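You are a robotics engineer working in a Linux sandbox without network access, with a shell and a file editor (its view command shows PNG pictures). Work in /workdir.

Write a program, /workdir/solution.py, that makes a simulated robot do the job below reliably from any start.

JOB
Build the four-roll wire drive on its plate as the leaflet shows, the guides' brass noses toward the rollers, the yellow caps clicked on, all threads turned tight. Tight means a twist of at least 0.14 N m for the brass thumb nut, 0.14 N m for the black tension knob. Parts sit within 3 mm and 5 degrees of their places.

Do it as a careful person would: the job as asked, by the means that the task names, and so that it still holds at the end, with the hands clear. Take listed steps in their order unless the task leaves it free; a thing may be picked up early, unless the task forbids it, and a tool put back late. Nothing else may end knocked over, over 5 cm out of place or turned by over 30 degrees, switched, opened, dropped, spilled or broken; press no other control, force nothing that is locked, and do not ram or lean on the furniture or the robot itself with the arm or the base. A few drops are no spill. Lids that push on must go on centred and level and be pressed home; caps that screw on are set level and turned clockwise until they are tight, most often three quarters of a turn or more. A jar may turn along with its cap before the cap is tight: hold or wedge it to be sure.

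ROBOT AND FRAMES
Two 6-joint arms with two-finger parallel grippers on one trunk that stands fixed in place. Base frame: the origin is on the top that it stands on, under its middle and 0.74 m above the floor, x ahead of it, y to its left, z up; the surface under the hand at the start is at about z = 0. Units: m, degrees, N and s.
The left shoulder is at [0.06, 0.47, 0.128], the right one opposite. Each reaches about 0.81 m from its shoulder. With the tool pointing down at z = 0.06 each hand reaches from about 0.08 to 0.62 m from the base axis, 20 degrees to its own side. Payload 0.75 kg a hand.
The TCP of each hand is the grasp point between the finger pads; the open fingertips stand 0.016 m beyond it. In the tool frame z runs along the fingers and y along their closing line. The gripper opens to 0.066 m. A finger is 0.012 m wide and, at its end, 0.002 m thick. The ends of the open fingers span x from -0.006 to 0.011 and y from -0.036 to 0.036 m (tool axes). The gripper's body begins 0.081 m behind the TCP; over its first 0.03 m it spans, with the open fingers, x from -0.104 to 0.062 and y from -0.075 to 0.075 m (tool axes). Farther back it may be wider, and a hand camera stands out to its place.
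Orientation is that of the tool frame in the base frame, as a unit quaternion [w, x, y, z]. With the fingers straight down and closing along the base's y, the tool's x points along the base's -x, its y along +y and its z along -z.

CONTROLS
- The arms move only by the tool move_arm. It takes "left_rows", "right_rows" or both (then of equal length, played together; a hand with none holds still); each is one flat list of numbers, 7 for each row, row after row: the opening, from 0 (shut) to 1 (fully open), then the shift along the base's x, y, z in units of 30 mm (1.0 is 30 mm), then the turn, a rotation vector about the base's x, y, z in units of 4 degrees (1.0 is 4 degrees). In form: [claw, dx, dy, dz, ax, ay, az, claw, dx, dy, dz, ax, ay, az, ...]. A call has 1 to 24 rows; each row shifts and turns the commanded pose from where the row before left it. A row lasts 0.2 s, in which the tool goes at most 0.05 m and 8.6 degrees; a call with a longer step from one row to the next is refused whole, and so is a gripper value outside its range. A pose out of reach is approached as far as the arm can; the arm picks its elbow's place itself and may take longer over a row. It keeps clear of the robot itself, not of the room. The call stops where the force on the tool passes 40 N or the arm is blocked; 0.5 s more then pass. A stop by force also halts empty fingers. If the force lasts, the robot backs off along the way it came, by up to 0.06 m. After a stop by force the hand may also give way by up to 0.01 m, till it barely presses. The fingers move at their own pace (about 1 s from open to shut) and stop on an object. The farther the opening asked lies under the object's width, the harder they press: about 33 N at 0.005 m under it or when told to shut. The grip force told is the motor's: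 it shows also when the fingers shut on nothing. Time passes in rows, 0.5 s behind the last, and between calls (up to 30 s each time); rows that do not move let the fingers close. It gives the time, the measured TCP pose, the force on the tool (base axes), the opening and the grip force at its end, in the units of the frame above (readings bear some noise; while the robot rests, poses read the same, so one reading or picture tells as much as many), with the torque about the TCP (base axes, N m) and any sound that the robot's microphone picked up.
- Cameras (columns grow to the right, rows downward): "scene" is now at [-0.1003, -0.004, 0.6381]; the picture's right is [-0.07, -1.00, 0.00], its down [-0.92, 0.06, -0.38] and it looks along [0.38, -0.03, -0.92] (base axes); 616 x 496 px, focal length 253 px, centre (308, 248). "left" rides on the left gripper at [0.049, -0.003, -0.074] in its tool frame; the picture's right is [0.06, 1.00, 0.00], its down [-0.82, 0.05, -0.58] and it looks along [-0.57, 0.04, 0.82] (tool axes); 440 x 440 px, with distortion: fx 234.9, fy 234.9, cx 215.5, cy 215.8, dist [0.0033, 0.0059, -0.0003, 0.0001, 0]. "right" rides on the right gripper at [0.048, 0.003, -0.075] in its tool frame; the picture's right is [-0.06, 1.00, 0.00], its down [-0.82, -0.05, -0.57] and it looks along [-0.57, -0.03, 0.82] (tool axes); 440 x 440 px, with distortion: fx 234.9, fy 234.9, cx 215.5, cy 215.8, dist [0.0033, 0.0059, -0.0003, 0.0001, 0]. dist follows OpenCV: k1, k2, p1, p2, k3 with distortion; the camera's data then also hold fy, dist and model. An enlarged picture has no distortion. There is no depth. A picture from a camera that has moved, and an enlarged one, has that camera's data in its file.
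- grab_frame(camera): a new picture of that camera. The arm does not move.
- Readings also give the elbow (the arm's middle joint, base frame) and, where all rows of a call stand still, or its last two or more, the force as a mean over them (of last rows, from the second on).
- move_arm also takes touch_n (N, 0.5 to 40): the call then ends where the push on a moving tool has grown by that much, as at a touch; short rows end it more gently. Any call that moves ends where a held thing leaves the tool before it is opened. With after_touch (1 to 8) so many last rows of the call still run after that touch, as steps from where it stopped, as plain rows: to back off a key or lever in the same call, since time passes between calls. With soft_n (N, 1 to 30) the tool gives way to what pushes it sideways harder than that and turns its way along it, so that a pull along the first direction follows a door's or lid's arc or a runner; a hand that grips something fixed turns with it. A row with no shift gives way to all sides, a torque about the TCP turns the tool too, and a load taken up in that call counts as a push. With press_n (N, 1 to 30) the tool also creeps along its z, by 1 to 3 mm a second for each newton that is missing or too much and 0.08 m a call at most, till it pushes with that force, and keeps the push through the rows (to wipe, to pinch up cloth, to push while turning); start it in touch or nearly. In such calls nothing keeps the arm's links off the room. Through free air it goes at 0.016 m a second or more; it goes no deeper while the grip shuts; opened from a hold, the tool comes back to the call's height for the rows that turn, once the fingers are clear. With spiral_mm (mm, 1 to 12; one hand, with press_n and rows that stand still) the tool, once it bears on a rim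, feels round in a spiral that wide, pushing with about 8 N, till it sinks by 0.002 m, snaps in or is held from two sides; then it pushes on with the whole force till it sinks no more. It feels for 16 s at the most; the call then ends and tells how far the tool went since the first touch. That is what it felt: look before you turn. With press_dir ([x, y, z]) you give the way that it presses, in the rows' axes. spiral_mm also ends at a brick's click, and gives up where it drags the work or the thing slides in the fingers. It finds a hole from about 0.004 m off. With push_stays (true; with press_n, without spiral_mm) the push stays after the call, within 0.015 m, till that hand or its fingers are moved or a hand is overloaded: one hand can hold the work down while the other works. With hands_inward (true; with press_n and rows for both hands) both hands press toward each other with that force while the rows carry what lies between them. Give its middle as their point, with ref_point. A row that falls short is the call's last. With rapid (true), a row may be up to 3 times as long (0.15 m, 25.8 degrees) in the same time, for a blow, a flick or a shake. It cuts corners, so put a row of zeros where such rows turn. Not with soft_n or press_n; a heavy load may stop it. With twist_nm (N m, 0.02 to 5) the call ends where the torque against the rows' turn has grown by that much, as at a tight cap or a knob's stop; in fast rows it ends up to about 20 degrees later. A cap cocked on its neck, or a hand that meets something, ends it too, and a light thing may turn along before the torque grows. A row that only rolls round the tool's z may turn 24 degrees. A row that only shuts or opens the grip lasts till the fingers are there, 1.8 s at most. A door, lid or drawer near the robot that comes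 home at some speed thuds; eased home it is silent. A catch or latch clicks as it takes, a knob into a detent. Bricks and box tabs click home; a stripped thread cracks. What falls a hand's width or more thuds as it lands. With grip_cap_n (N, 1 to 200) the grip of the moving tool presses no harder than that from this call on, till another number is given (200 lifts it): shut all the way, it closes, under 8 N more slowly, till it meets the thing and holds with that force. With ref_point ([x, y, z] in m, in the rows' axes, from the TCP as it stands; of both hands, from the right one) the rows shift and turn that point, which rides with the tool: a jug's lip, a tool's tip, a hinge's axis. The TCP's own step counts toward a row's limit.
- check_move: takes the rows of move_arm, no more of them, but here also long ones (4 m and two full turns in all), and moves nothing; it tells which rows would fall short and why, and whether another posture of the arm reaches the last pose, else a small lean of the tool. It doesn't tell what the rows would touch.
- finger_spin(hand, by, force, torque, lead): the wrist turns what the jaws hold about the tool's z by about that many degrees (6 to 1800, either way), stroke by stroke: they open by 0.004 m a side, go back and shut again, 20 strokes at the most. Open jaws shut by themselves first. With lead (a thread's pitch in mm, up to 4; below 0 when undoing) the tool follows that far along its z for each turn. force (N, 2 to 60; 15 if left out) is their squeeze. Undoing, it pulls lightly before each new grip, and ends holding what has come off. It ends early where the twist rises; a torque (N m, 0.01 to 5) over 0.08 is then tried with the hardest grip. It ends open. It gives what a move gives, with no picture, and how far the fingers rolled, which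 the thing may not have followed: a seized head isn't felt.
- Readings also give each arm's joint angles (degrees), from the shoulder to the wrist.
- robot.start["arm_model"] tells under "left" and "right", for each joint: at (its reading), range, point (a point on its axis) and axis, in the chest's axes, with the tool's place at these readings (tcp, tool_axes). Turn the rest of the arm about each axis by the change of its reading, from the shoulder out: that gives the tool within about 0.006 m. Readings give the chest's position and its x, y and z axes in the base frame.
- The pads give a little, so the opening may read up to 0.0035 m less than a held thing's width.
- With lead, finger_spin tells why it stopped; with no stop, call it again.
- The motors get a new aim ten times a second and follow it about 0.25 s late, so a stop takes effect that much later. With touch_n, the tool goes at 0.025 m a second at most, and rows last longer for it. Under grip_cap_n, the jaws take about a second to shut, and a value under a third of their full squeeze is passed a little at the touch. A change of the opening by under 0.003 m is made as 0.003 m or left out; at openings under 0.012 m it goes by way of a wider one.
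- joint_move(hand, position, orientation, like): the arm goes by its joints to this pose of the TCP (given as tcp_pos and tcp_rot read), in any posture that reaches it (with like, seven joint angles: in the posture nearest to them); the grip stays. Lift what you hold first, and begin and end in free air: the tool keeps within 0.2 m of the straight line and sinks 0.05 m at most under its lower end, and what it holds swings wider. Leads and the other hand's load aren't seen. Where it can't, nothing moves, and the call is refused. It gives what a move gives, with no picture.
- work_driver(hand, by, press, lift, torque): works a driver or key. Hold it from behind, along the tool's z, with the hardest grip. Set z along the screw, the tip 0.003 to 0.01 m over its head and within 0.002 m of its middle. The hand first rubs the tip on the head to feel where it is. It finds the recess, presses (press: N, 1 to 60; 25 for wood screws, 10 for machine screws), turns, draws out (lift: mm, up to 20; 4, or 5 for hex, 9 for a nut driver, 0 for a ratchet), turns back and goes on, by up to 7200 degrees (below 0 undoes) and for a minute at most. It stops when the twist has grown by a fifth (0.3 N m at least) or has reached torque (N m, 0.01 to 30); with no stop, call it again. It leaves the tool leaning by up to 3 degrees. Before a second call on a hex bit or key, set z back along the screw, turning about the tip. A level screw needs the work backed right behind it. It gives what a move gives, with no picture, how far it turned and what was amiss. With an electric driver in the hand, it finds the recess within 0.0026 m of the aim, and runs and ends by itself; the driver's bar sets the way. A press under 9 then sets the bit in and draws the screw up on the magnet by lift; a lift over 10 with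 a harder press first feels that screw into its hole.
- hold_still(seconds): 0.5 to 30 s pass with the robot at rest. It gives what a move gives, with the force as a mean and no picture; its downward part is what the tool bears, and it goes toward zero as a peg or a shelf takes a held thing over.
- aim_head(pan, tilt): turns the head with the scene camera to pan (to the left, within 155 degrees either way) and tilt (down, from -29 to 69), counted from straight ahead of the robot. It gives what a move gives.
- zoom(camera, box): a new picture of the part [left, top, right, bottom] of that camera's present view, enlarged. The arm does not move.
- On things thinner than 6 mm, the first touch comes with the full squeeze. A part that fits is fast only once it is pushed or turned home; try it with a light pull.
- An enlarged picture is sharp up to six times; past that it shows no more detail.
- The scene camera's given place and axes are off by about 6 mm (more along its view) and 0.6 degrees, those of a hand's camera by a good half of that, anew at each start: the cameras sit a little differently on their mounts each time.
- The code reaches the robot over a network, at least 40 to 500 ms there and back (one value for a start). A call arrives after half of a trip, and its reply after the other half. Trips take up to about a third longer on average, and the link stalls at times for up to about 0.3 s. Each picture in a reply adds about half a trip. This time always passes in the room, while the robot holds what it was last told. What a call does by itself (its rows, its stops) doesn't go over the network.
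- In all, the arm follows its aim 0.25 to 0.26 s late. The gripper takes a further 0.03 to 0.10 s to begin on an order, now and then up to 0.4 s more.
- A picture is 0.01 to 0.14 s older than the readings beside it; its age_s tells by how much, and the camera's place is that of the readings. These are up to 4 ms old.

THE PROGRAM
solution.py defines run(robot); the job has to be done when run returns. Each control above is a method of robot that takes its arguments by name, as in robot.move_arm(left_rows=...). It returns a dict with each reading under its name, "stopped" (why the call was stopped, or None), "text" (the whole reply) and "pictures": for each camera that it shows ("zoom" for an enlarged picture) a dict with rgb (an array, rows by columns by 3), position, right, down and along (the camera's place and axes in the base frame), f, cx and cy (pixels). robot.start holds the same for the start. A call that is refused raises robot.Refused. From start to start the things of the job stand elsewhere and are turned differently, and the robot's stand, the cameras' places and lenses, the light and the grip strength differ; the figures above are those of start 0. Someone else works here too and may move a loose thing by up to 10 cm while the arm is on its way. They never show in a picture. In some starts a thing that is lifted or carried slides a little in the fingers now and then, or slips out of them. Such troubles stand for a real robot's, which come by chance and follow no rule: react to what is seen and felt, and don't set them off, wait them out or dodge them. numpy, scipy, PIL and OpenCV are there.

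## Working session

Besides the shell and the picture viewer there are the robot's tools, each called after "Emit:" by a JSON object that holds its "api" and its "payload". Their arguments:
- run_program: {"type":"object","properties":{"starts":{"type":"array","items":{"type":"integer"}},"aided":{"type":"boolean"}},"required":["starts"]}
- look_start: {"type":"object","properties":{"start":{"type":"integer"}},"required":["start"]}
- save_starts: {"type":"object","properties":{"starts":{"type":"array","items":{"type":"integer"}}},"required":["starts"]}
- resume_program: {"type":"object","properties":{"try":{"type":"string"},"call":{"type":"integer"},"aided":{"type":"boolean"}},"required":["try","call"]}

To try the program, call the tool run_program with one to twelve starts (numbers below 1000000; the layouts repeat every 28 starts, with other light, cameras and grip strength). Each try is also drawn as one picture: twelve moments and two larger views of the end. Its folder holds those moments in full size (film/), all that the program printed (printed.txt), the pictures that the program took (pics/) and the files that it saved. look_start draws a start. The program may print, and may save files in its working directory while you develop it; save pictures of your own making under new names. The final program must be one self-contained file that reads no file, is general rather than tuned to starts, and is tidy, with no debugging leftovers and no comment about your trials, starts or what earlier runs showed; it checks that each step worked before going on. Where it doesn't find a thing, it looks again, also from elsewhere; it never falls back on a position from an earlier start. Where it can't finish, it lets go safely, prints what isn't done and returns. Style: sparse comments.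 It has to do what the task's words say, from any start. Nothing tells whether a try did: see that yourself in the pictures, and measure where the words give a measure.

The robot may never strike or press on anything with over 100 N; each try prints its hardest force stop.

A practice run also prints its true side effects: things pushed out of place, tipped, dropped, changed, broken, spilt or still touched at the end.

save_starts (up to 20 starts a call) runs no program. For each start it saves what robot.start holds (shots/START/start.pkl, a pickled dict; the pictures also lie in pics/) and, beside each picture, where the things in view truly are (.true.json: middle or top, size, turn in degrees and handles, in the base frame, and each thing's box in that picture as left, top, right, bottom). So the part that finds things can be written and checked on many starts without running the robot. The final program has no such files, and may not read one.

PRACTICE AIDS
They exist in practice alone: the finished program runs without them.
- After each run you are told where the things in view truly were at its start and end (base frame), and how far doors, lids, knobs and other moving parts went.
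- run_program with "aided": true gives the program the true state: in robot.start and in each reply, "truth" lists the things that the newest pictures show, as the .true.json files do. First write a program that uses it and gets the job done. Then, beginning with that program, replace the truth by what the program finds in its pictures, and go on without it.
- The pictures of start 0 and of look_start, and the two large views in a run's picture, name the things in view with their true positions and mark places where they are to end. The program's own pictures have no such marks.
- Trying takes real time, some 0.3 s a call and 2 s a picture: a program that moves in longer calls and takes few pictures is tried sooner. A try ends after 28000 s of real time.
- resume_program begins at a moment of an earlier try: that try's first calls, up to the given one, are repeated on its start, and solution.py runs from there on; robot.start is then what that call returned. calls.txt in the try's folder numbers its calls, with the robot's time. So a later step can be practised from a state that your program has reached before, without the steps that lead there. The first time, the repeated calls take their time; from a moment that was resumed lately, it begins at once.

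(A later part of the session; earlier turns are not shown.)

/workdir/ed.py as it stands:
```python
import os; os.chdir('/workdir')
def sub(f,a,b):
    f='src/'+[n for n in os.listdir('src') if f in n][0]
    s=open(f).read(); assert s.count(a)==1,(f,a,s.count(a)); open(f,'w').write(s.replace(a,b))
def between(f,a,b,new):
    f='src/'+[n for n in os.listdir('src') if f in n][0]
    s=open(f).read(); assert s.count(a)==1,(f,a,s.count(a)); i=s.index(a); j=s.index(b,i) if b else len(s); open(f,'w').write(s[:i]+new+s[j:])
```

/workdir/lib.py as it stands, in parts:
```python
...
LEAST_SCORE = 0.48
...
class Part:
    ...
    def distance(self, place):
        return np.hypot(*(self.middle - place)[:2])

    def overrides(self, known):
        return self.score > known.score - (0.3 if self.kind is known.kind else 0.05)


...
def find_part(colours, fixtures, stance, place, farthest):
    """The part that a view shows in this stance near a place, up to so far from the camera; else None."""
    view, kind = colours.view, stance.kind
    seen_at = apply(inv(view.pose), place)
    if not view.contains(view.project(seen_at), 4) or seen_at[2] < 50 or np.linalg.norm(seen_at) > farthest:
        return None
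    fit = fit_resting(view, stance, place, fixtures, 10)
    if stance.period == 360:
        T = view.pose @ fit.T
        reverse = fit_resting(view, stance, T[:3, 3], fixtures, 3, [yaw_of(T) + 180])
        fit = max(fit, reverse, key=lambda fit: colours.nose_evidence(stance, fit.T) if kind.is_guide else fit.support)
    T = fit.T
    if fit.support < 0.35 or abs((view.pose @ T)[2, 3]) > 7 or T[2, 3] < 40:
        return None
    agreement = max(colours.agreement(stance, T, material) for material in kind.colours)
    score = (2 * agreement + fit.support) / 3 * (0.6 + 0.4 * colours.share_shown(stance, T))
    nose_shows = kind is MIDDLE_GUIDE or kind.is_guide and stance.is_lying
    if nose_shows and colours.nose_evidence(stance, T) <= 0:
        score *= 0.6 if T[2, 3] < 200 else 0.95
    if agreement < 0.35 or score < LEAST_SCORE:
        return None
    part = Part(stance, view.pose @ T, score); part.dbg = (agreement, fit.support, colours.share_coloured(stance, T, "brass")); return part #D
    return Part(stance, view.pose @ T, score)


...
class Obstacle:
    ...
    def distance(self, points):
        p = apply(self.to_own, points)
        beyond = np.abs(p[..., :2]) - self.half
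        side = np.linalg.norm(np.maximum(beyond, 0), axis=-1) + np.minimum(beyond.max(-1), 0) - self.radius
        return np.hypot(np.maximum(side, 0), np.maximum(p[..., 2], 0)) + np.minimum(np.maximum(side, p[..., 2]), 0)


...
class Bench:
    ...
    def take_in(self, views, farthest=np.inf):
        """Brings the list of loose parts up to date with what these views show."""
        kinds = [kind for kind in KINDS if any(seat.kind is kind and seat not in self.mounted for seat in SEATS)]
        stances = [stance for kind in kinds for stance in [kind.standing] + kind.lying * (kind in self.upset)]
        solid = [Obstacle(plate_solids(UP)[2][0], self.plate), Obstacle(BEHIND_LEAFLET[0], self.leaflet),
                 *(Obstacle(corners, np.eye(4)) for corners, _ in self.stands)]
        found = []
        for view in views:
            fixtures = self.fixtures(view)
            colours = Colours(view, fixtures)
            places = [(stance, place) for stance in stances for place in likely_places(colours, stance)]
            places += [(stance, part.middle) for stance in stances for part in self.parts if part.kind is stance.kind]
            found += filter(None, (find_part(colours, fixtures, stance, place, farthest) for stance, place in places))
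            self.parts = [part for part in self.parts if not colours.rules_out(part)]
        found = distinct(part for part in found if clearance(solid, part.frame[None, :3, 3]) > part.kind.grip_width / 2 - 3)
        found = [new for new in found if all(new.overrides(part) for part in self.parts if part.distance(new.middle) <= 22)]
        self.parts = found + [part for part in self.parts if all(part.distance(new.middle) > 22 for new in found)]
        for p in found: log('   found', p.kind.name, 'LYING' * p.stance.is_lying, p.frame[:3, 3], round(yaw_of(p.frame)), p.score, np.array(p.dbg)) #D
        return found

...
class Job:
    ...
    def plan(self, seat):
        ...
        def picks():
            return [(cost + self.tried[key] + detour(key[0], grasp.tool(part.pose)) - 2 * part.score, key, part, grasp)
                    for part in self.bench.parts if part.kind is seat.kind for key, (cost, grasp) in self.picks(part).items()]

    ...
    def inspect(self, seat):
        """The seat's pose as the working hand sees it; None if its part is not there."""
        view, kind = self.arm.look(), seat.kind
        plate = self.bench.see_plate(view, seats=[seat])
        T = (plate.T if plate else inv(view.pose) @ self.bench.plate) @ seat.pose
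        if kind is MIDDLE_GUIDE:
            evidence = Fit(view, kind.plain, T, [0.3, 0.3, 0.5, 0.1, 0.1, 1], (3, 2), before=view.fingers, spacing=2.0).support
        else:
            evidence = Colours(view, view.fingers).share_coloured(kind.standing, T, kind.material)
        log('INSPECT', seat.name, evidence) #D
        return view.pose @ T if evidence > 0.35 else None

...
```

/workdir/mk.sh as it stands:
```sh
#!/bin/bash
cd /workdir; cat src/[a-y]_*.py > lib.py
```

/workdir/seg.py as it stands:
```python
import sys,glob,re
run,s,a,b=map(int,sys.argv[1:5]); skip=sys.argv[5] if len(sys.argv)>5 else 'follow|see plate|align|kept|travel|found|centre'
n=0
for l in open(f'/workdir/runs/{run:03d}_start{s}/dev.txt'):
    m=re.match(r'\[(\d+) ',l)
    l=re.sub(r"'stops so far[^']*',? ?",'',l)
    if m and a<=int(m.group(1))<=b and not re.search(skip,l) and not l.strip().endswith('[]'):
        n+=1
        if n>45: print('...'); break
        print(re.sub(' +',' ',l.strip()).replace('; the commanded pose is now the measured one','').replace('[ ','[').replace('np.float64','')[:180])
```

```bash
cd /workdir; python - <<'E'
from ed import *
sub('job','evidence > 0.35','evidence > 0.4')
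sub('detect','if agreement < 0.35 or score < LEAST_SCORE:','if agreement < 0.3 or score < 0.75 * LEAST_SCORE:')
sub('bench','''        found = [new for new in found if all(new.overrides''','''        found = [new for new in found if new.score > LEAST_SCORE or any(map(new.confirms, self.parts))]
        found = [new for new in found if all(new.overrides''')
sub('detect','''    def overrides(self''','''    def confirms(self, known):
        return self.stance is known.stance and self.distance(known.middle) < 8

    def overrides(self''')
sub('job','- 2 * part.score, key','- 8 * min(part.score, 0.75), key')
E
./mk.sh; python seg.py 17 4 372 387 'kept|travel|found|centre|see pl' | cut -c1-175; python seg.py 17 5 243 256 'kept|travel|found|centre|see pl|follow'; python seg.py 17 7 498 513 'kept|travel|found|centre|see pl|follow';  python seg.py 17 7 696 731 'kept|travel|found|centre|see pl|follow'
```

```text
[372 0] align [-1.06 -0.35] 6.9 -0.18
[373 583] follow left 1 q [63. 41. 60. 15. 51. -34.] way [0. 0. 0. 1. 0. 0.] lag [0.1 1.38 0.59 -0.7 -0.18 0.4 ] dq [0.04 -0.12 0.22 -0.45 -0.22 0.23] err [0.71 0.58 -0.06]
[374 0] align [-1.09 -0.33] 7.07 -0.26
[375 585] follow left 1 q [63. 41. 60. 15. 51. -34.] way [0. 0. 0. 1. 0. 0.] lag [0.11 1.4 0.56 -0.76 -0.18 0.3 ] dq [0.04 -0.1 0.18 -0.46 -0.22 0.14] err [0.75 0.46 -0.1 ]
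[376 0] align [-1.08 -0.29] 7.23 -0.28
[377 587] follow left 1 q [63. 41. 60. 15. 51. -34.] way [0. 0. 0. 1. 0. 0.] lag [0.12 1.37 0.6 -0.79 -0.17 0.28] dq [0.05 -0.13 0.22 -0.45 -0.21 0.12] err [0.53 0.53 -0.03]
[378 0] align [-1.11 -0.18] 7.35 -0.31
[379 590] follow left 3 q [63. 41. 60. 15. 51. -34.] way [0. 0. 0. 1. 1. 0.] lag [0.09 1.38 0.58 -0.41 -0.49 0.24] dq [0.03 -0.11 0.2 -0.02 -0.47 0.08] err [0.34 -0.58 0.57]
[380 0] align [-0.36 0.67] 8.0 -0.4
[381 592] follow left 4 q [63. 42. 60. 15. 51. -34.] way [0. 1. 0. 0. 0. 0.] lag [0.09 0.05 0.49 0.01 -0.35 0.2 ] dq [0.03 -0.61 0.11 0.08 -0.37 0.03] err [0.28 -1.25 6.56]
[381 592] PUSH orange outlet guide (right) [-1.59 -0.5 10.67 -0.18 0.9 0.54] [1. -2. 2.1]
[383 596] WIGGLE 2 [-2.45 -1.29 10.54 -0.06 1.29 0.92] [-0.6 -1.4 -0.3]
[385 601] WIGGLE 4 [-3.46 -2.6 10.85 0.1 1.81 1.41] [3.3 -4.9 2.1]
[386 0] hold 7 0.65 202 [3.37 -0.11 1.46 0.16 0.62 0.84] width 13.0
[387 0] ENTERED 10 [-3.41 -2.36 10.73 0.16 1.76 1.39] [3.3 -4.9 2.1]
[387 0] TROUBLE orange outlet guide (right) the orange outlet guide (right) did not go onto its peg
[243 0] align [1.41 -0.52] 7.21 -0.0
[245 0] align [1.01 -1.06] 7.98 -0.0
[247 0] align [0.68 -1.19] 9.62 -0.0
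[249 0] align [0.64 -0.76] 4.31 -0.0
[250 350] PUSH red feed roller (front right) [-0.45 3. 23.99 -1.25 0.57 0.64] [-1.3 -1.6 3.3]
[252 354] WIGGLE 2 [-0.7 4.31 24.1 -0.81 0.77 0.51] [0. -1. 2.8]
[254 358] WIGGLE 4 [-0.55 6.89 24.15 -0.08 1.14 0.17] [0.7 1.2 0.6]
[255 0] hold 1 1.0 324 [0.55 0.1 -0.97 0.31 1.39 0.47] width 35.0
[256 0] ENTERED 24 [-0.14 6.99 23.88 -0.91 0.38 0.09] [0.7 1.2 0.6]
[256 0] TROUBLE red feed roller (front right) the red feed roller (front right) did not go onto its peg
[499 0] hold 7 0.61 91 [-2.37 0.02 1.75 0.19 -20.61 0.19] width 22.5
[500 0] align [0.56 -2.04] 9.16 -0.0
[502 0] align [-0.32 1.14] 3.74 -0.0
[504 0] align [-0.53 0.16] 3.59 -0.0
[506 0] align [0.54 0.51] 2.98 -0.0
[508 0] align [-1.08 -0.02] 2.36 -0.0
[510 0] align [0.26 0.68] 2.53 -0.0
[511 882] PUSH brass thumb nut (front left) [0.34 -0.69 30.49 -0.61 -0.1 0.4 ] [0.2 1. 5. ]
[512 0] hold 7 0.61 155 [-2.28 0.12 0.19 0.2 -1.89 -0.11] width 22.5
[513 0] ENTERED 33 [-0.06 -0.2 31.67 -2.74 -1.43 0.52] [0.2 1. 5. ]
[513 0] TROUBLE brass thumb nut (front left) the brass thumb nut (front left) did not go onto its peg
[696 0] hold 1 0.73 188 [-3.14 0.12 0.68 -0.15 2.03 -0.39] width 27.6
[699 0] align [-1.21 -0.25] 10.95 -0.0
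[701 0] align [-1.52 0.94] 4.21 -0.0
[703 0] align [-0.77 -0.4 ] 1.64 -0.0
[705 0] align [-1.97 0.12] 4.71 -0.0
[707 0] align [-1.09 0.02] 1.71 -0.0
[709 0] align [-0.1 -0.99] 5.32 -0.0
[711 0] align [-0.51 0.66] 2.02 -0.0
[712 1294] PUSH black tension knob (left) [1.93 -0.84 32.49 -2.08 -2.05 4.94] [1.3 -1.3 -0.1]
[713 0] hold 7 0.58 147 [-1.76 0.06 -0.69 -0.22 3.23 0.08] width 27.3
[714 0] ENTERED 37.5 [2.53 -1.78 31.06 -1.45 -1.16 4.94] [1.3 -1.3 -0.1]
[714 0] TROUBLE black tension knob (left) the black tension knob (left) did not go onto its peg
[719 0] align [0.88 -0.03] 11.79 0.0
[721 0] align [0.81 -0.77] 5.58 0.0
[723 0] align [-0.17 0.09] 5.67 0.0
[724 1311] PUSH black tension knob (left) [-0.49 -0.81 37.23 1.88 2.77 -0.28] [-1.4 1.4 2.8]
[726 1316] WIGGLE 2 [-0.64 -0.47 37.27 1.65 3.08 -0.14] [0.2 -0.5 0.4]
[728 1321] WIGGLE 4 [0.34 -0.54 37.23 1.23 3.35 0.07] [0.5 -0.7 -1.1]
[729 0] hold 1 0.58 149 [-1.82 0.08 -0.54 -0.15 2.64 -0.15] width 27.3
[730 0] ENTERED 37.5 [-0.31 -0.24 37.29 1.23 3.42 0.07] [0.5 -0.7 -1.1]
[730 0] TROUBLE black tension knob (left) the black tension knob (left) did not go onto its peg
```

```bash
cd /workdir && wc -l src/*.py && cat mk.sh && cat exp/full.py && cat exp/dev.py
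```

```text
   76 src/a_geo.py
  202 src/b_shapes.py
  173 src/c_fit.py
  282 src/d_arm.py
   57 src/e_calib.py
  193 src/e_detect.py
  104 src/e_grasp.py
  148 src/f_bench.py
  528 src/g_job.py
 1763 total
#!/bin/bash
cd /workdir; cat src/[a-y]_*.py > lib.py
def run(robot):
    robot=Proxy(robot)
    try:
        Job(robot).build(); log('DONE')
    except Exception: log(traceback.format_exc())
    finally: dump()

import pickle, time, traceback
np.set_printoptions(suppress=True,precision=2,linewidth=250)
LOG=[]
_LOGF=open('dev.txt','w')
def log(*a):
    print(f'[{len(LOG)-1} {LOG[-1][2].get("clock",0) if LOG else 0:.0f}]',*[round(float(x),2) if isinstance(x,(float,np.floating)) else x for x in a],file=_LOGF,flush=True)
class Proxy:
    def __init__(s,r): s._r=r; s.start=r.start; s.Refused=r.Refused; LOG.append(('start',{},r.start))
    def __getattr__(s,n):
        def f(**k):
            r=getattr(s._r,n)(**k); LOG.append((n,k,r))
            extra=[l for l in r['text'].split('\n') if not l.startswith(('clock','left_','right_','chest','head pan','left joints allow','right joints allow','stops so far')) ] if n not in('zoom','grab_frame','check_move') else []
            if extra: log('TEXT',n,extra)
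            return r
        return f
def dump():
    for n,k,r in LOG:
        for p in r.get('pictures',{}).values():
            if 'rgb' in p: p['png']=cv2.imencode('.png',p.pop('rgb'))[1]
    pickle.dump(LOG,open('log.pkl','wb'))
```

```bash
cd /workdir && sed -n 1,420p src/g_job.py
```

```text
# ---------------------------------------------------------------- the job

CARRY_HEIGHT = 150.0
HOVER = 42.0
PICK_GAPS, RELEASE_GAPS = (8, 5, 3), (4.5, 2.5)
ATTEMPTS = 9
STROKE_END = 160.0
TIGHT = 0.14
WRIST_FRICTION = 0.07


class Load:
    """A part in the fingers, with its hold as the hand camera last saw it."""

    def __init__(self, arm, grasp):
        self.arm, self.grasp, self.kind, self.hold = arm, grasp, grasp.kind, grasp.hold
        self.solids = [(apply(inv(grasp.frame), corners), material) for corners, material in self.kind.fine]
        self.phase, self.support = 0.0, None
        self.is_fast = False
        self.misses = 0

    @property
    def is_held(self):
        return self.arm.opening == 0 and -3.5 < self.arm.width - self.grasp.width < 1.5

    @property
    def in_camera(self):
        return inv(self.arm.mount) @ self.hold @ upright((0, 0, 0), self.phase)

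    @property
    def foot(self):
        """The part's pose in the tool frame."""
        return self.hold @ inv(self.grasp.frame)

    @property
    def is_askew(self):
        slide = step_of(inv(self.grasp.hold) @ self.hold)
        return np.linalg.norm(slide[:3]) > 7 or abs(slide[4]) > (5 if self.kind in THREADED else 13) * DEG

    def look(self):
        view = self.arm.look()
        view.fingers.append((self.solids, self.in_camera))
        return view

    def measure(self):
        """Looks at how the part lies in the fingers; tells whether that has changed."""
        arm = self.arm
        if not self.is_held:
            raise Trouble(f"the {self.kind.name} is not in the fingers")
        if self.grasp.lean not in LEANS:
            return False
        middle = self.in_camera[:3, 3]
        view = arm.look(220 + middle[:2] / middle[2] * 235, 180)
        scene = {"before" if self.kind in (DRIVE_GEAR, HUB_GEAR) else "behind": view.fingers}
        as_before = Fit(view, self.solids, self.in_camera, [0.005] * 6, (2,), **scene).support if self.support else 0.0
        log('hold kept', as_before, self.support) #D
        if as_before > 0.85 * (self.support or 1):
            return False
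        toothed = self.kind.period and not self.kind.is_guide
        phases = np.linspace(-0.5, 0.5, 7)[1:] * self.kind.period if toothed else [0]
        fits = []
        for pitch in (0, -6, 6, -13, 13, -22, 22):
            tipped = inv(arm.mount) @ self.hold @ pose(turn=rot([0, pitch * DEG, 0]))
            guesses = [pose(tipped[:3, 3] * farther) @ tipped @ upright((0, 0, 0), phase)
                       for phase in phases for farther in (-0.04, 0, 0.04)]
            T, _ = sweep(view, self.solids, guesses, 30, 2, **scene)
            fits.append(Fit(view, self.solids, T, [3, 3, 3, 0.5, 2, 3], (6, 4, 3, 2, 2), **scene))
            if fits[-1].support > 0.9 * (self.support or 0.65):
                break
        fit = max(fits, key=lambda fit: fit.support)
        seen = arm.mount @ fit.T
        log('hold', len(fits), fit.support, fit.count, step_of(inv(self.grasp.hold) @ seen) / UNITS, 'width', arm.width) #D
        if fit.support < as_before + 0.12:
            return False
        self.support = fit.support
        self.phase = 0.0 if self.kind.is_guide else yaw_of(inv(self.grasp.hold) @ seen)
        self.hold = seen @ upright((0, 0, 0), -self.phase)
        return True


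class Job:
    def __init__(self, robot):
        self.robot, self.bench = robot, Bench(robot)
        self.arm, self.load = self.bench.arms[0], None
        self.tried, self.relayed, self.begun = Counter(), [], False

    # ---- moving about

    def travel(self, arm, goal):
        """Takes a hand up, across and down to a pose, with the other hand out of its way."""
        if arm is not self.arm and np.linalg.norm((self.arm.tool - self.arm.park)[:3, 3]) > 30:
            self.travel(self.arm, self.arm.park)
        self.arm = arm
        if np.hypot(*(arm.tool - goal)[:2, 3]) < 15 and np.linalg.norm(step_of(inv(goal) @ arm.tool)[3:]) < 15 * DEG:
            return arm.glide(goal)
        start, end = arm.aloft(arm.tool, CARRY_HEIGHT), arm.aloft(goal, CARRY_HEIGHT)
        obstacles, hand = self.bench.obstacles(), np.r_[HAND, finger_points(FULL_OPENING)[::9] + 15 * UP]
        routes = []
        for limit in (800, 500, 440, 380, 320):
            route = [self.between(arm, start, end, share, limit) for share in (0.15, 0.5, 0.85)]
            knots = [arm.joints_for(T) for T in (start, *route, end)]
            passing = [arm.true_pose(a + (b - a) * share) for a, b in zip(knots, knots[1:]) for share in (0.3, 0.65, 1)]
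            room = clearance(obstacles, np.array([apply(T, hand) for T in passing]), 15.0).min()
            routes.append((room + 3 * min(3, *map(arm.ease, passing)), route))
        log('travel', arm.side, [round(r[0], 1) for r in routes]) #D
        best = max(merit for merit, _ in routes)
        arm.glide(start, *next(route for merit, route in routes if merit > best - 1), end, goal)

    @staticmethod
    def between(arm, start, end, share, limit):
        a, b = arm.joints_for(start), arm.joints_for(end)
        T = arm.true_pose(a + (b - a) * share)
        direction, distance = arm.bearing(T[:3, 3])
        return pose(arm.out_at(direction, np.clip(distance, 225, limit), max(T[2, 3], CARRY_HEIGHT)), T[:3, :3])

    def let_go(self):
        arm, opening, self.load = self.arm, self.load.grasp.opening, None
        arm.grip(opening)
        arm.glide(arm.aloft(raised(arm.tool, 30), 0), speed=12)

    # ---- planning

    def picks(self, part):
        bench = self.bench
        leans = RIGHTING_LEANS * (part.kind in bench.upset) + (LAYING_LEANS if part.stance.is_lying else LEANS)
        return best_grasps(bench.arms, bench.obstacles(part), part.kind, part.pose, HOVER, PICK_GAPS, leans, (0, 25, -25))

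    def mounts(self, seat):
        bench = self.bench
        return best_grasps(bench.arms, bench.obstacles(), seat.kind, bench.plate @ seat.pose, seat.top - seat.height + 10,
                           RELEASE_GAPS, (0,) if seat.kind in THREADED else LEANS)

    def relays(self, stances, ways_on):
        """For each arm and style of grasp, the best way to set a part down so that it can be taken anew for a way on."""
        best = {}
        for spot in self.bench.free_spots()[::2 if len(stances) > 2 else 1]:
            for part in (Part(stance, upright(spot, yaw)) for stance in stances for yaw in range(0, stance.period or 1, 45)):
                there = self.picks(part)
                onward = min((cost + ways_on[key][0] for key, (cost, _) in there.items() if key in ways_on), default=200)
                onward += 6 * sum(part.distance(earlier.middle) < 40 for earlier in self.relayed)
                for key, (cost, grasp) in there.items():
                    if cost + onward < best.get(key, (np.inf,))[0]:
                        best[key] = cost + onward, grasp, part
        return best

    def ways_on(self, seat):
        """Ever longer ways for a part in the hand: onto its seat, by standing it down, by laying it down elsewhere."""
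        ways = self.mounts(seat)
        yield ways
        for stances in ([seat.kind.standing], seat.kind.lying * (seat.kind in self.bench.upset)):
            ways = self.relays(stances, ways)
            yield ways

    def plan(self, seat):
        """The arm, the part and the grasp to begin with; None if no known part can be taken."""
        def detour(arm, tool):
            off = step_of(inv(raised(tool, HOVER)) @ arm.tool)
            return min(1.0, np.linalg.norm(off[:3]) / 50 + np.linalg.norm(off[3:]))

        def picks():
            return [(cost + self.tried[key] + detour(key[0], grasp.tool(part.pose)) - 8 * min(part.score, 0.75), key, part, grasp)
                    for part in self.bench.parts if part.kind is seat.kind for key, (cost, grasp) in self.picks(part).items()]

        options = picks()
        for onward in self.ways_on(seat) if options else ():
            while plans := [(cost + onward[key][0], key[0], *rest) for cost, key, *rest in options if key in onward]:
                _, arm, part, grasp = min(plans, key=lambda plan: plan[0])
                if arm.reaches(grasp.tool(part.pose)):
                    return arm, part, grasp
                options = picks()
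        return None

    # ---- fetching

    def search(self, seat):
        """Looks ever more thoroughly for a part for the seat, and gives the plan for it."""
        bench = self.bench
        bench.upset.add(seat.kind)
        self.travel(self.arm, self.arm.park)
        bench.survey()
        stations = [(arm, (x, -arm.hand * y, 190)) for y in (60, 260, 480) for x in (380, 200) for arm in bench.arms]
        for arm, place in stations:
            plan = self.plan(seat)
            if plan:
                return plan
            station = arm.aloft(tool_at(place, arm.bearing(place)[0], -15), 0)
            if arm.ease(station) > 0 and clearance(bench.obstacles(), apply(station, HAND)) > 20:
                self.travel(arm, station)
                bench.take_in([arm.look()], 400)
        raise Trouble(f"no {seat.kind.name} was found within reach")

    def approach(self, seat):
        """Brings an open hand over a part for the seat, until the hand's own camera sees it there; gives the plan."""
        bench, in_sight = self.bench, []
        for _ in range(10):
            arm, part, grasp = self.plan(seat) or self.search(seat)
            log('plan', seat.name, arm.side, part.pose[:3, 3], 'pick', grasp.turn, grasp.lean, grasp.room, grasp.opening) #D
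            hover = raised(grasp.tool(part.pose), HOVER)
            if part in in_sight and are_near(arm.tool, hover, 20, 20):
                return arm, part, grasp
            arm.opening = FULL_OPENING
            self.tried[arm, grasp.style] += 1
            self.travel(arm, hover)
            in_sight = bench.take_in([arm.look()], 230)
            if part in bench.parts:
                log('UNSEEN', part.kind.name, part.pose[:3, 3], part.score) #D
                bench.doubt(part)
            else:
                self.tried[arm, grasp.style] -= 1
        raise Trouble(f"the hand did not get over the {seat.kind.name}")

    def fetch(self, seat):
        bench = self.bench
        arm, part, grasp = self.approach(seat)
        self.tried[arm, grasp.style] += 0.5
        hover = raised(grasp.tool(part.pose), HOVER)
        arm.opening = grasp.opening
        arm.glide(hover, raised(hover, 4 - HOVER), speed=14)
        view = arm.look()
        kind, solids, fixtures = part.kind, part.stance.seen(inv(view.pose) @ part.frame), bench.fixtures(view)
        T, _ = sweep(view, solids, [inv(view.pose) @ part.frame], 8, 2, before=fixtures)
        fit = Fit(view, solids, T, [1, 1, 1, 0.2, 0.2, 5], (5, 2.5, 2), before=fixtures, spacing=2.0)
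        colours = Colours(view, fixtures)
        coloured = max(colours.share_coloured(part.stance, fit.T, material) for material in kind.colours)
        log('at part', fit.support, coloured, (view.pose @ fit.T)[:3, 3], (view.pose @ fit.T - part.frame)[:3, 3]) #D
        if fit.support < 0.25 or fit.support + coloured < 0.75:
            raise Trouble(f"the {kind.name} is not between the fingers")
        bench.parts.remove(part)
        self.close_on(grasp, view.pose @ fit.T @ part.stance.rest)
        arm.glide(hover, speed=20)
        self.load.measure()

    def close_on(self, grasp, T):
        """Centres the open fingers on the part at pose T and shuts them."""
        arm, pads = self.arm, grasp.hold[:3, 3]
        for _ in range(4):
            miss = apply(T, grasp.frame[:3, 3]) - apply(arm.tool, pads)
            log('  centre', miss) #D
            if np.abs(miss).max() < 1.0:
                break
            arm.inch(miss, pads)
        arm.grip(0)
        self.load = Load(arm, grasp)
        log('gripped', arm.width, arm.reply[arm.side + '_grip_force']) #D
        if not self.load.is_held:
            raise Trouble(f"the fingers missed the {grasp.kind.name}")

    def set_down(self, seat):
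        """Puts the load on a free spot of the table, to be taken anew."""
        arm, load, bench = self.arm, self.load, self.bench
        key = arm, load.grasp.style
        for _ in range(6):
            relay = next((ways[key] for ways in islice(self.ways_on(seat), 1, None) if key in ways), None)
            if not relay:
                break
            _, load.grasp, part = relay
            log('RELAY', arm.side, part.middle, part.stance.is_lying, load.grasp.turn, load.grasp.lean) #D
            if not arm.reaches(load.grasp.tool(part.pose)):
                continue
            self.travel(arm, arm.aloft(raised(part.pose, HOVER) @ inv(load.foot), 0))
            bench.take_in([load.look()], 230)
            if all(other.distance(part.middle) > 45 for other in bench.parts):
                load.measure()
                arm.glide(raised(part.pose, 5) @ inv(load.foot), speed=14)
                arm.sink((arm.tool @ load.foot - part.pose)[2, 3] + 4, load.foot[:3, 3])
                bench.parts.append(part)
                self.relayed.append(part)
                return self.let_go()
        raise Trouble(f"there is no room to set the {load.kind.name} down")

    # ---- mounting

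    def locate(self, seats=()):
        """The plate's pose as the working hand sees it."""
        view = (self.load or self.arm).look()
        fit = self.bench.see_plate(view, seats=seats)
        return view.pose @ fit.T if fit else self.bench.plate

    def foot_height(self, plate):
        return (inv(plate) @ self.arm.tool @ self.load.foot)[2, 3]

    def hover_over(self, seat):
        """Brings the load over its peg, at the place from where the shoulder alone can lower it."""
        arm, load = self.arm, self.load
        for _ in range(3):
            entry = raised(self.bench.plate @ seat.pose, seat.entry - seat.height)
            tool = load.grasp.tool(entry) if seat.kind in THREADED else entry @ inv(load.foot)
            tool = pose(entry[:3, 3] - (tool @ load.foot)[:3, 3]) @ tool
            if load.is_askew or arm.ease(tool) < -2:
                load.misses += 2
                raise Trouble(f"the {seat.kind.name} has slid in the fingers")
            q = arm.joints_for(tool)
            q[1] += (seat.top - seat.entry + 10) / arm.jacobian(q, load.foot[:3, 3])[2, 1]
            self.travel(arm, arm.true_pose(q))
            before = load.hold
            if not load.measure() or tilt_of(inv(before) @ load.hold) < 2:
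                return

    def line_up(self, seat):
        """Inches the load until it would sink right onto its peg; gives the plate's pose as last seen."""
        arm, load = self.arm, self.load
        point = load.foot[:3, 3]
        for attempt in range(11):
            plate = self.locate()
            foot = arm.tool @ load.foot
            miss = apply(plate, (*seat.aim, seat.entry)) - foot[:3, 3]
            spare = -miss[2] - (seat.top - seat.entry)
            miss += miss[2] * arm.sinking(point)
            spin = wrap(yaw_of(plate @ seat.pose) - yaw_of(foot)) * seat.kind.is_guide
            log('  align', miss[:2], spare, spin) #D
            if np.hypot(*miss[:2]) < 0.5 + 0.01 * attempt ** 2 and spare < 9 and abs(spin) < 1.2:
                return plate
            arm.inch(miss + (0 if 2 < spare < 8 else spare - 5) * arm.sinking(point), point, spin, True)
        raise Trouble(f"the {seat.name} could not be lined up")

    def enter(self, seat):
        """Starts the load on its peg."""
        arm, load = self.arm, self.load
        self.hover_over(seat)
        plate = self.line_up(seat)
        point = load.foot[:3, 3]
        arm.sink(self.foot_height(plate) - seat.entry + 6, point)
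        log('PUSH', seat.name, self.where(seat, plate), arm.force) #D
        for wiggle in (2, 4):
            if self.foot_height(plate) > seat.entry - 2.5:
                arm.press(2.5, point, wiggle)
                log('WIGGLE', wiggle, self.where(seat, plate), arm.force) #D
        load.measure()
        plate = self.locate()
        foot = inv(plate) @ arm.tool @ load.foot
        log('ENTERED', seat.entry, self.where(seat, plate), arm.force) #D
        if foot[2, 3] > seat.entry - 1.5 or np.hypot(*foot[:2, 3] - seat.at) > 2.5 or tilt_of(foot) > 8:
            raise Trouble(f"the {seat.name} did not go onto its peg")
        return plate

    def push_home(self, seat, plate):
        arm, load = self.arm, self.load
        arm.glide(plate @ seat.pose @ inv(load.foot), speed=6, free=False)
        for force, wiggle in ((3, 0), (4, 2), (7, 4)):
            arm.press(force, load.foot[:3, 3], wiggle)
            load.measure()
            plate = self.locate()
            log('PRESSED', force, seat.height, self.where(seat, plate), arm.force) #D
            if self.foot_height(plate) < seat.height + (3.0 if seat.kind is CAP else 1.5):
                return
        raise Trouble(f"the {seat.name} did not go home")

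    @property
    def is_clicked(self):
        return self.bench.sounds[-1:] == ["snap"]

    def click(self, seat):
        """Presses on a cap with the shut fingertips until it is heard to snap in."""
        arm = self.arm
        arm.grip(0)
        tips = np.array([2.5 - np.clip(arm.tool[2, 0] / DEG, -5, 5), 0, FINGERTIP])
        for _ in range(4):
            miss = apply(self.locate([seat]), (*seat.at, seat.height + CAP.height)) - apply(arm.tool, tips)
            aside = miss + miss[2] * arm.sinking(tips)
            log('  over cap', miss, aside) #D
            if np.hypot(*aside[:2]) < 1.5:
                break
            arm.inch(aside, tips)
        arm.sink(-miss[2], tips)
        for force in (16, 22, 27):
            arm.press(force, tips)
            log('CLICK', force, self.bench.sounds, apply(inv(self.bench.plate) @ arm.tool, tips)) #D
            if self.is_clicked:
                break
        arm.sink(-20, tips)
        arm.grip(FULL_OPENING)
        if not self.is_clicked:
            raise Trouble(f"the {seat.name} did not click on")

    def catch_thread(self, seat):
        """Gives the first turn under a light push, and tries it with a light pull."""
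        arm, load = self.arm, self.load
        point = load.foot[:3, 3]
        arm.send([arm.inverse(raised(arm.aim, -4))])
        arm.roll_to(STROKE_END)
        low = arm.tool[2, 3]
        arm.sink(-6, point)
        log('PULL', arm.tool[2, 3] - low, arm.force) #D
        if arm.tool[2, 3] > low + 3.5:
            raise Trouble(f"the {seat.name} did not catch its thread")
        load.is_fast = True
        arm.send([arm.resting(arm.q)])

    def regrip(self, roll):
        """Opens the fingers, rolls the wrist back and takes the load again, a little lower."""
        arm = self.arm
        arm.grip(self.load.grasp.opening)
        drop = (arm.roll - roll) / 360
        stopped = arm.roll_to(roll)
        arm.send([arm.inverse(raised(arm.aim, -drop))])
        arm.grip(0)
        if stopped or not self.load.is_held:
            raise Trouble(f"the fingers lost the {self.load.kind.name}")

    def tighten(self, seat):
        """Runs a thread down stroke by stroke, until it takes the twist."""
        arm = self.arm
        for _ in range(14):
            self.regrip(-STROKE_END)
            stopped = arm.roll_to(STROKE_END, twist_nm=0.1)
            log('STROKE', arm.roll, arm.twist, self.where(seat, self.bench.plate), arm.force, arm.width) #D
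            if stopped and self.takes_twist():
                return
        raise Trouble(f"the {seat.name} does not get tight")

    def takes_twist(self):
        """Turns on in small steps; tells whether the twist came to be well above the one asked for."""
        self.regrip(-60)
        twists = []
        for roll in range(-57, -15, 3):
            self.arm.roll_to(roll)
            twists.append(self.arm.twist - WRIST_FRICTION)
            if len(twists) >= 3 and np.mean(twists[-3:]) > 1.6 * TIGHT:
                break
        log('TWISTS', np.array(twists), self.arm.force, self.arm.width) #D
```

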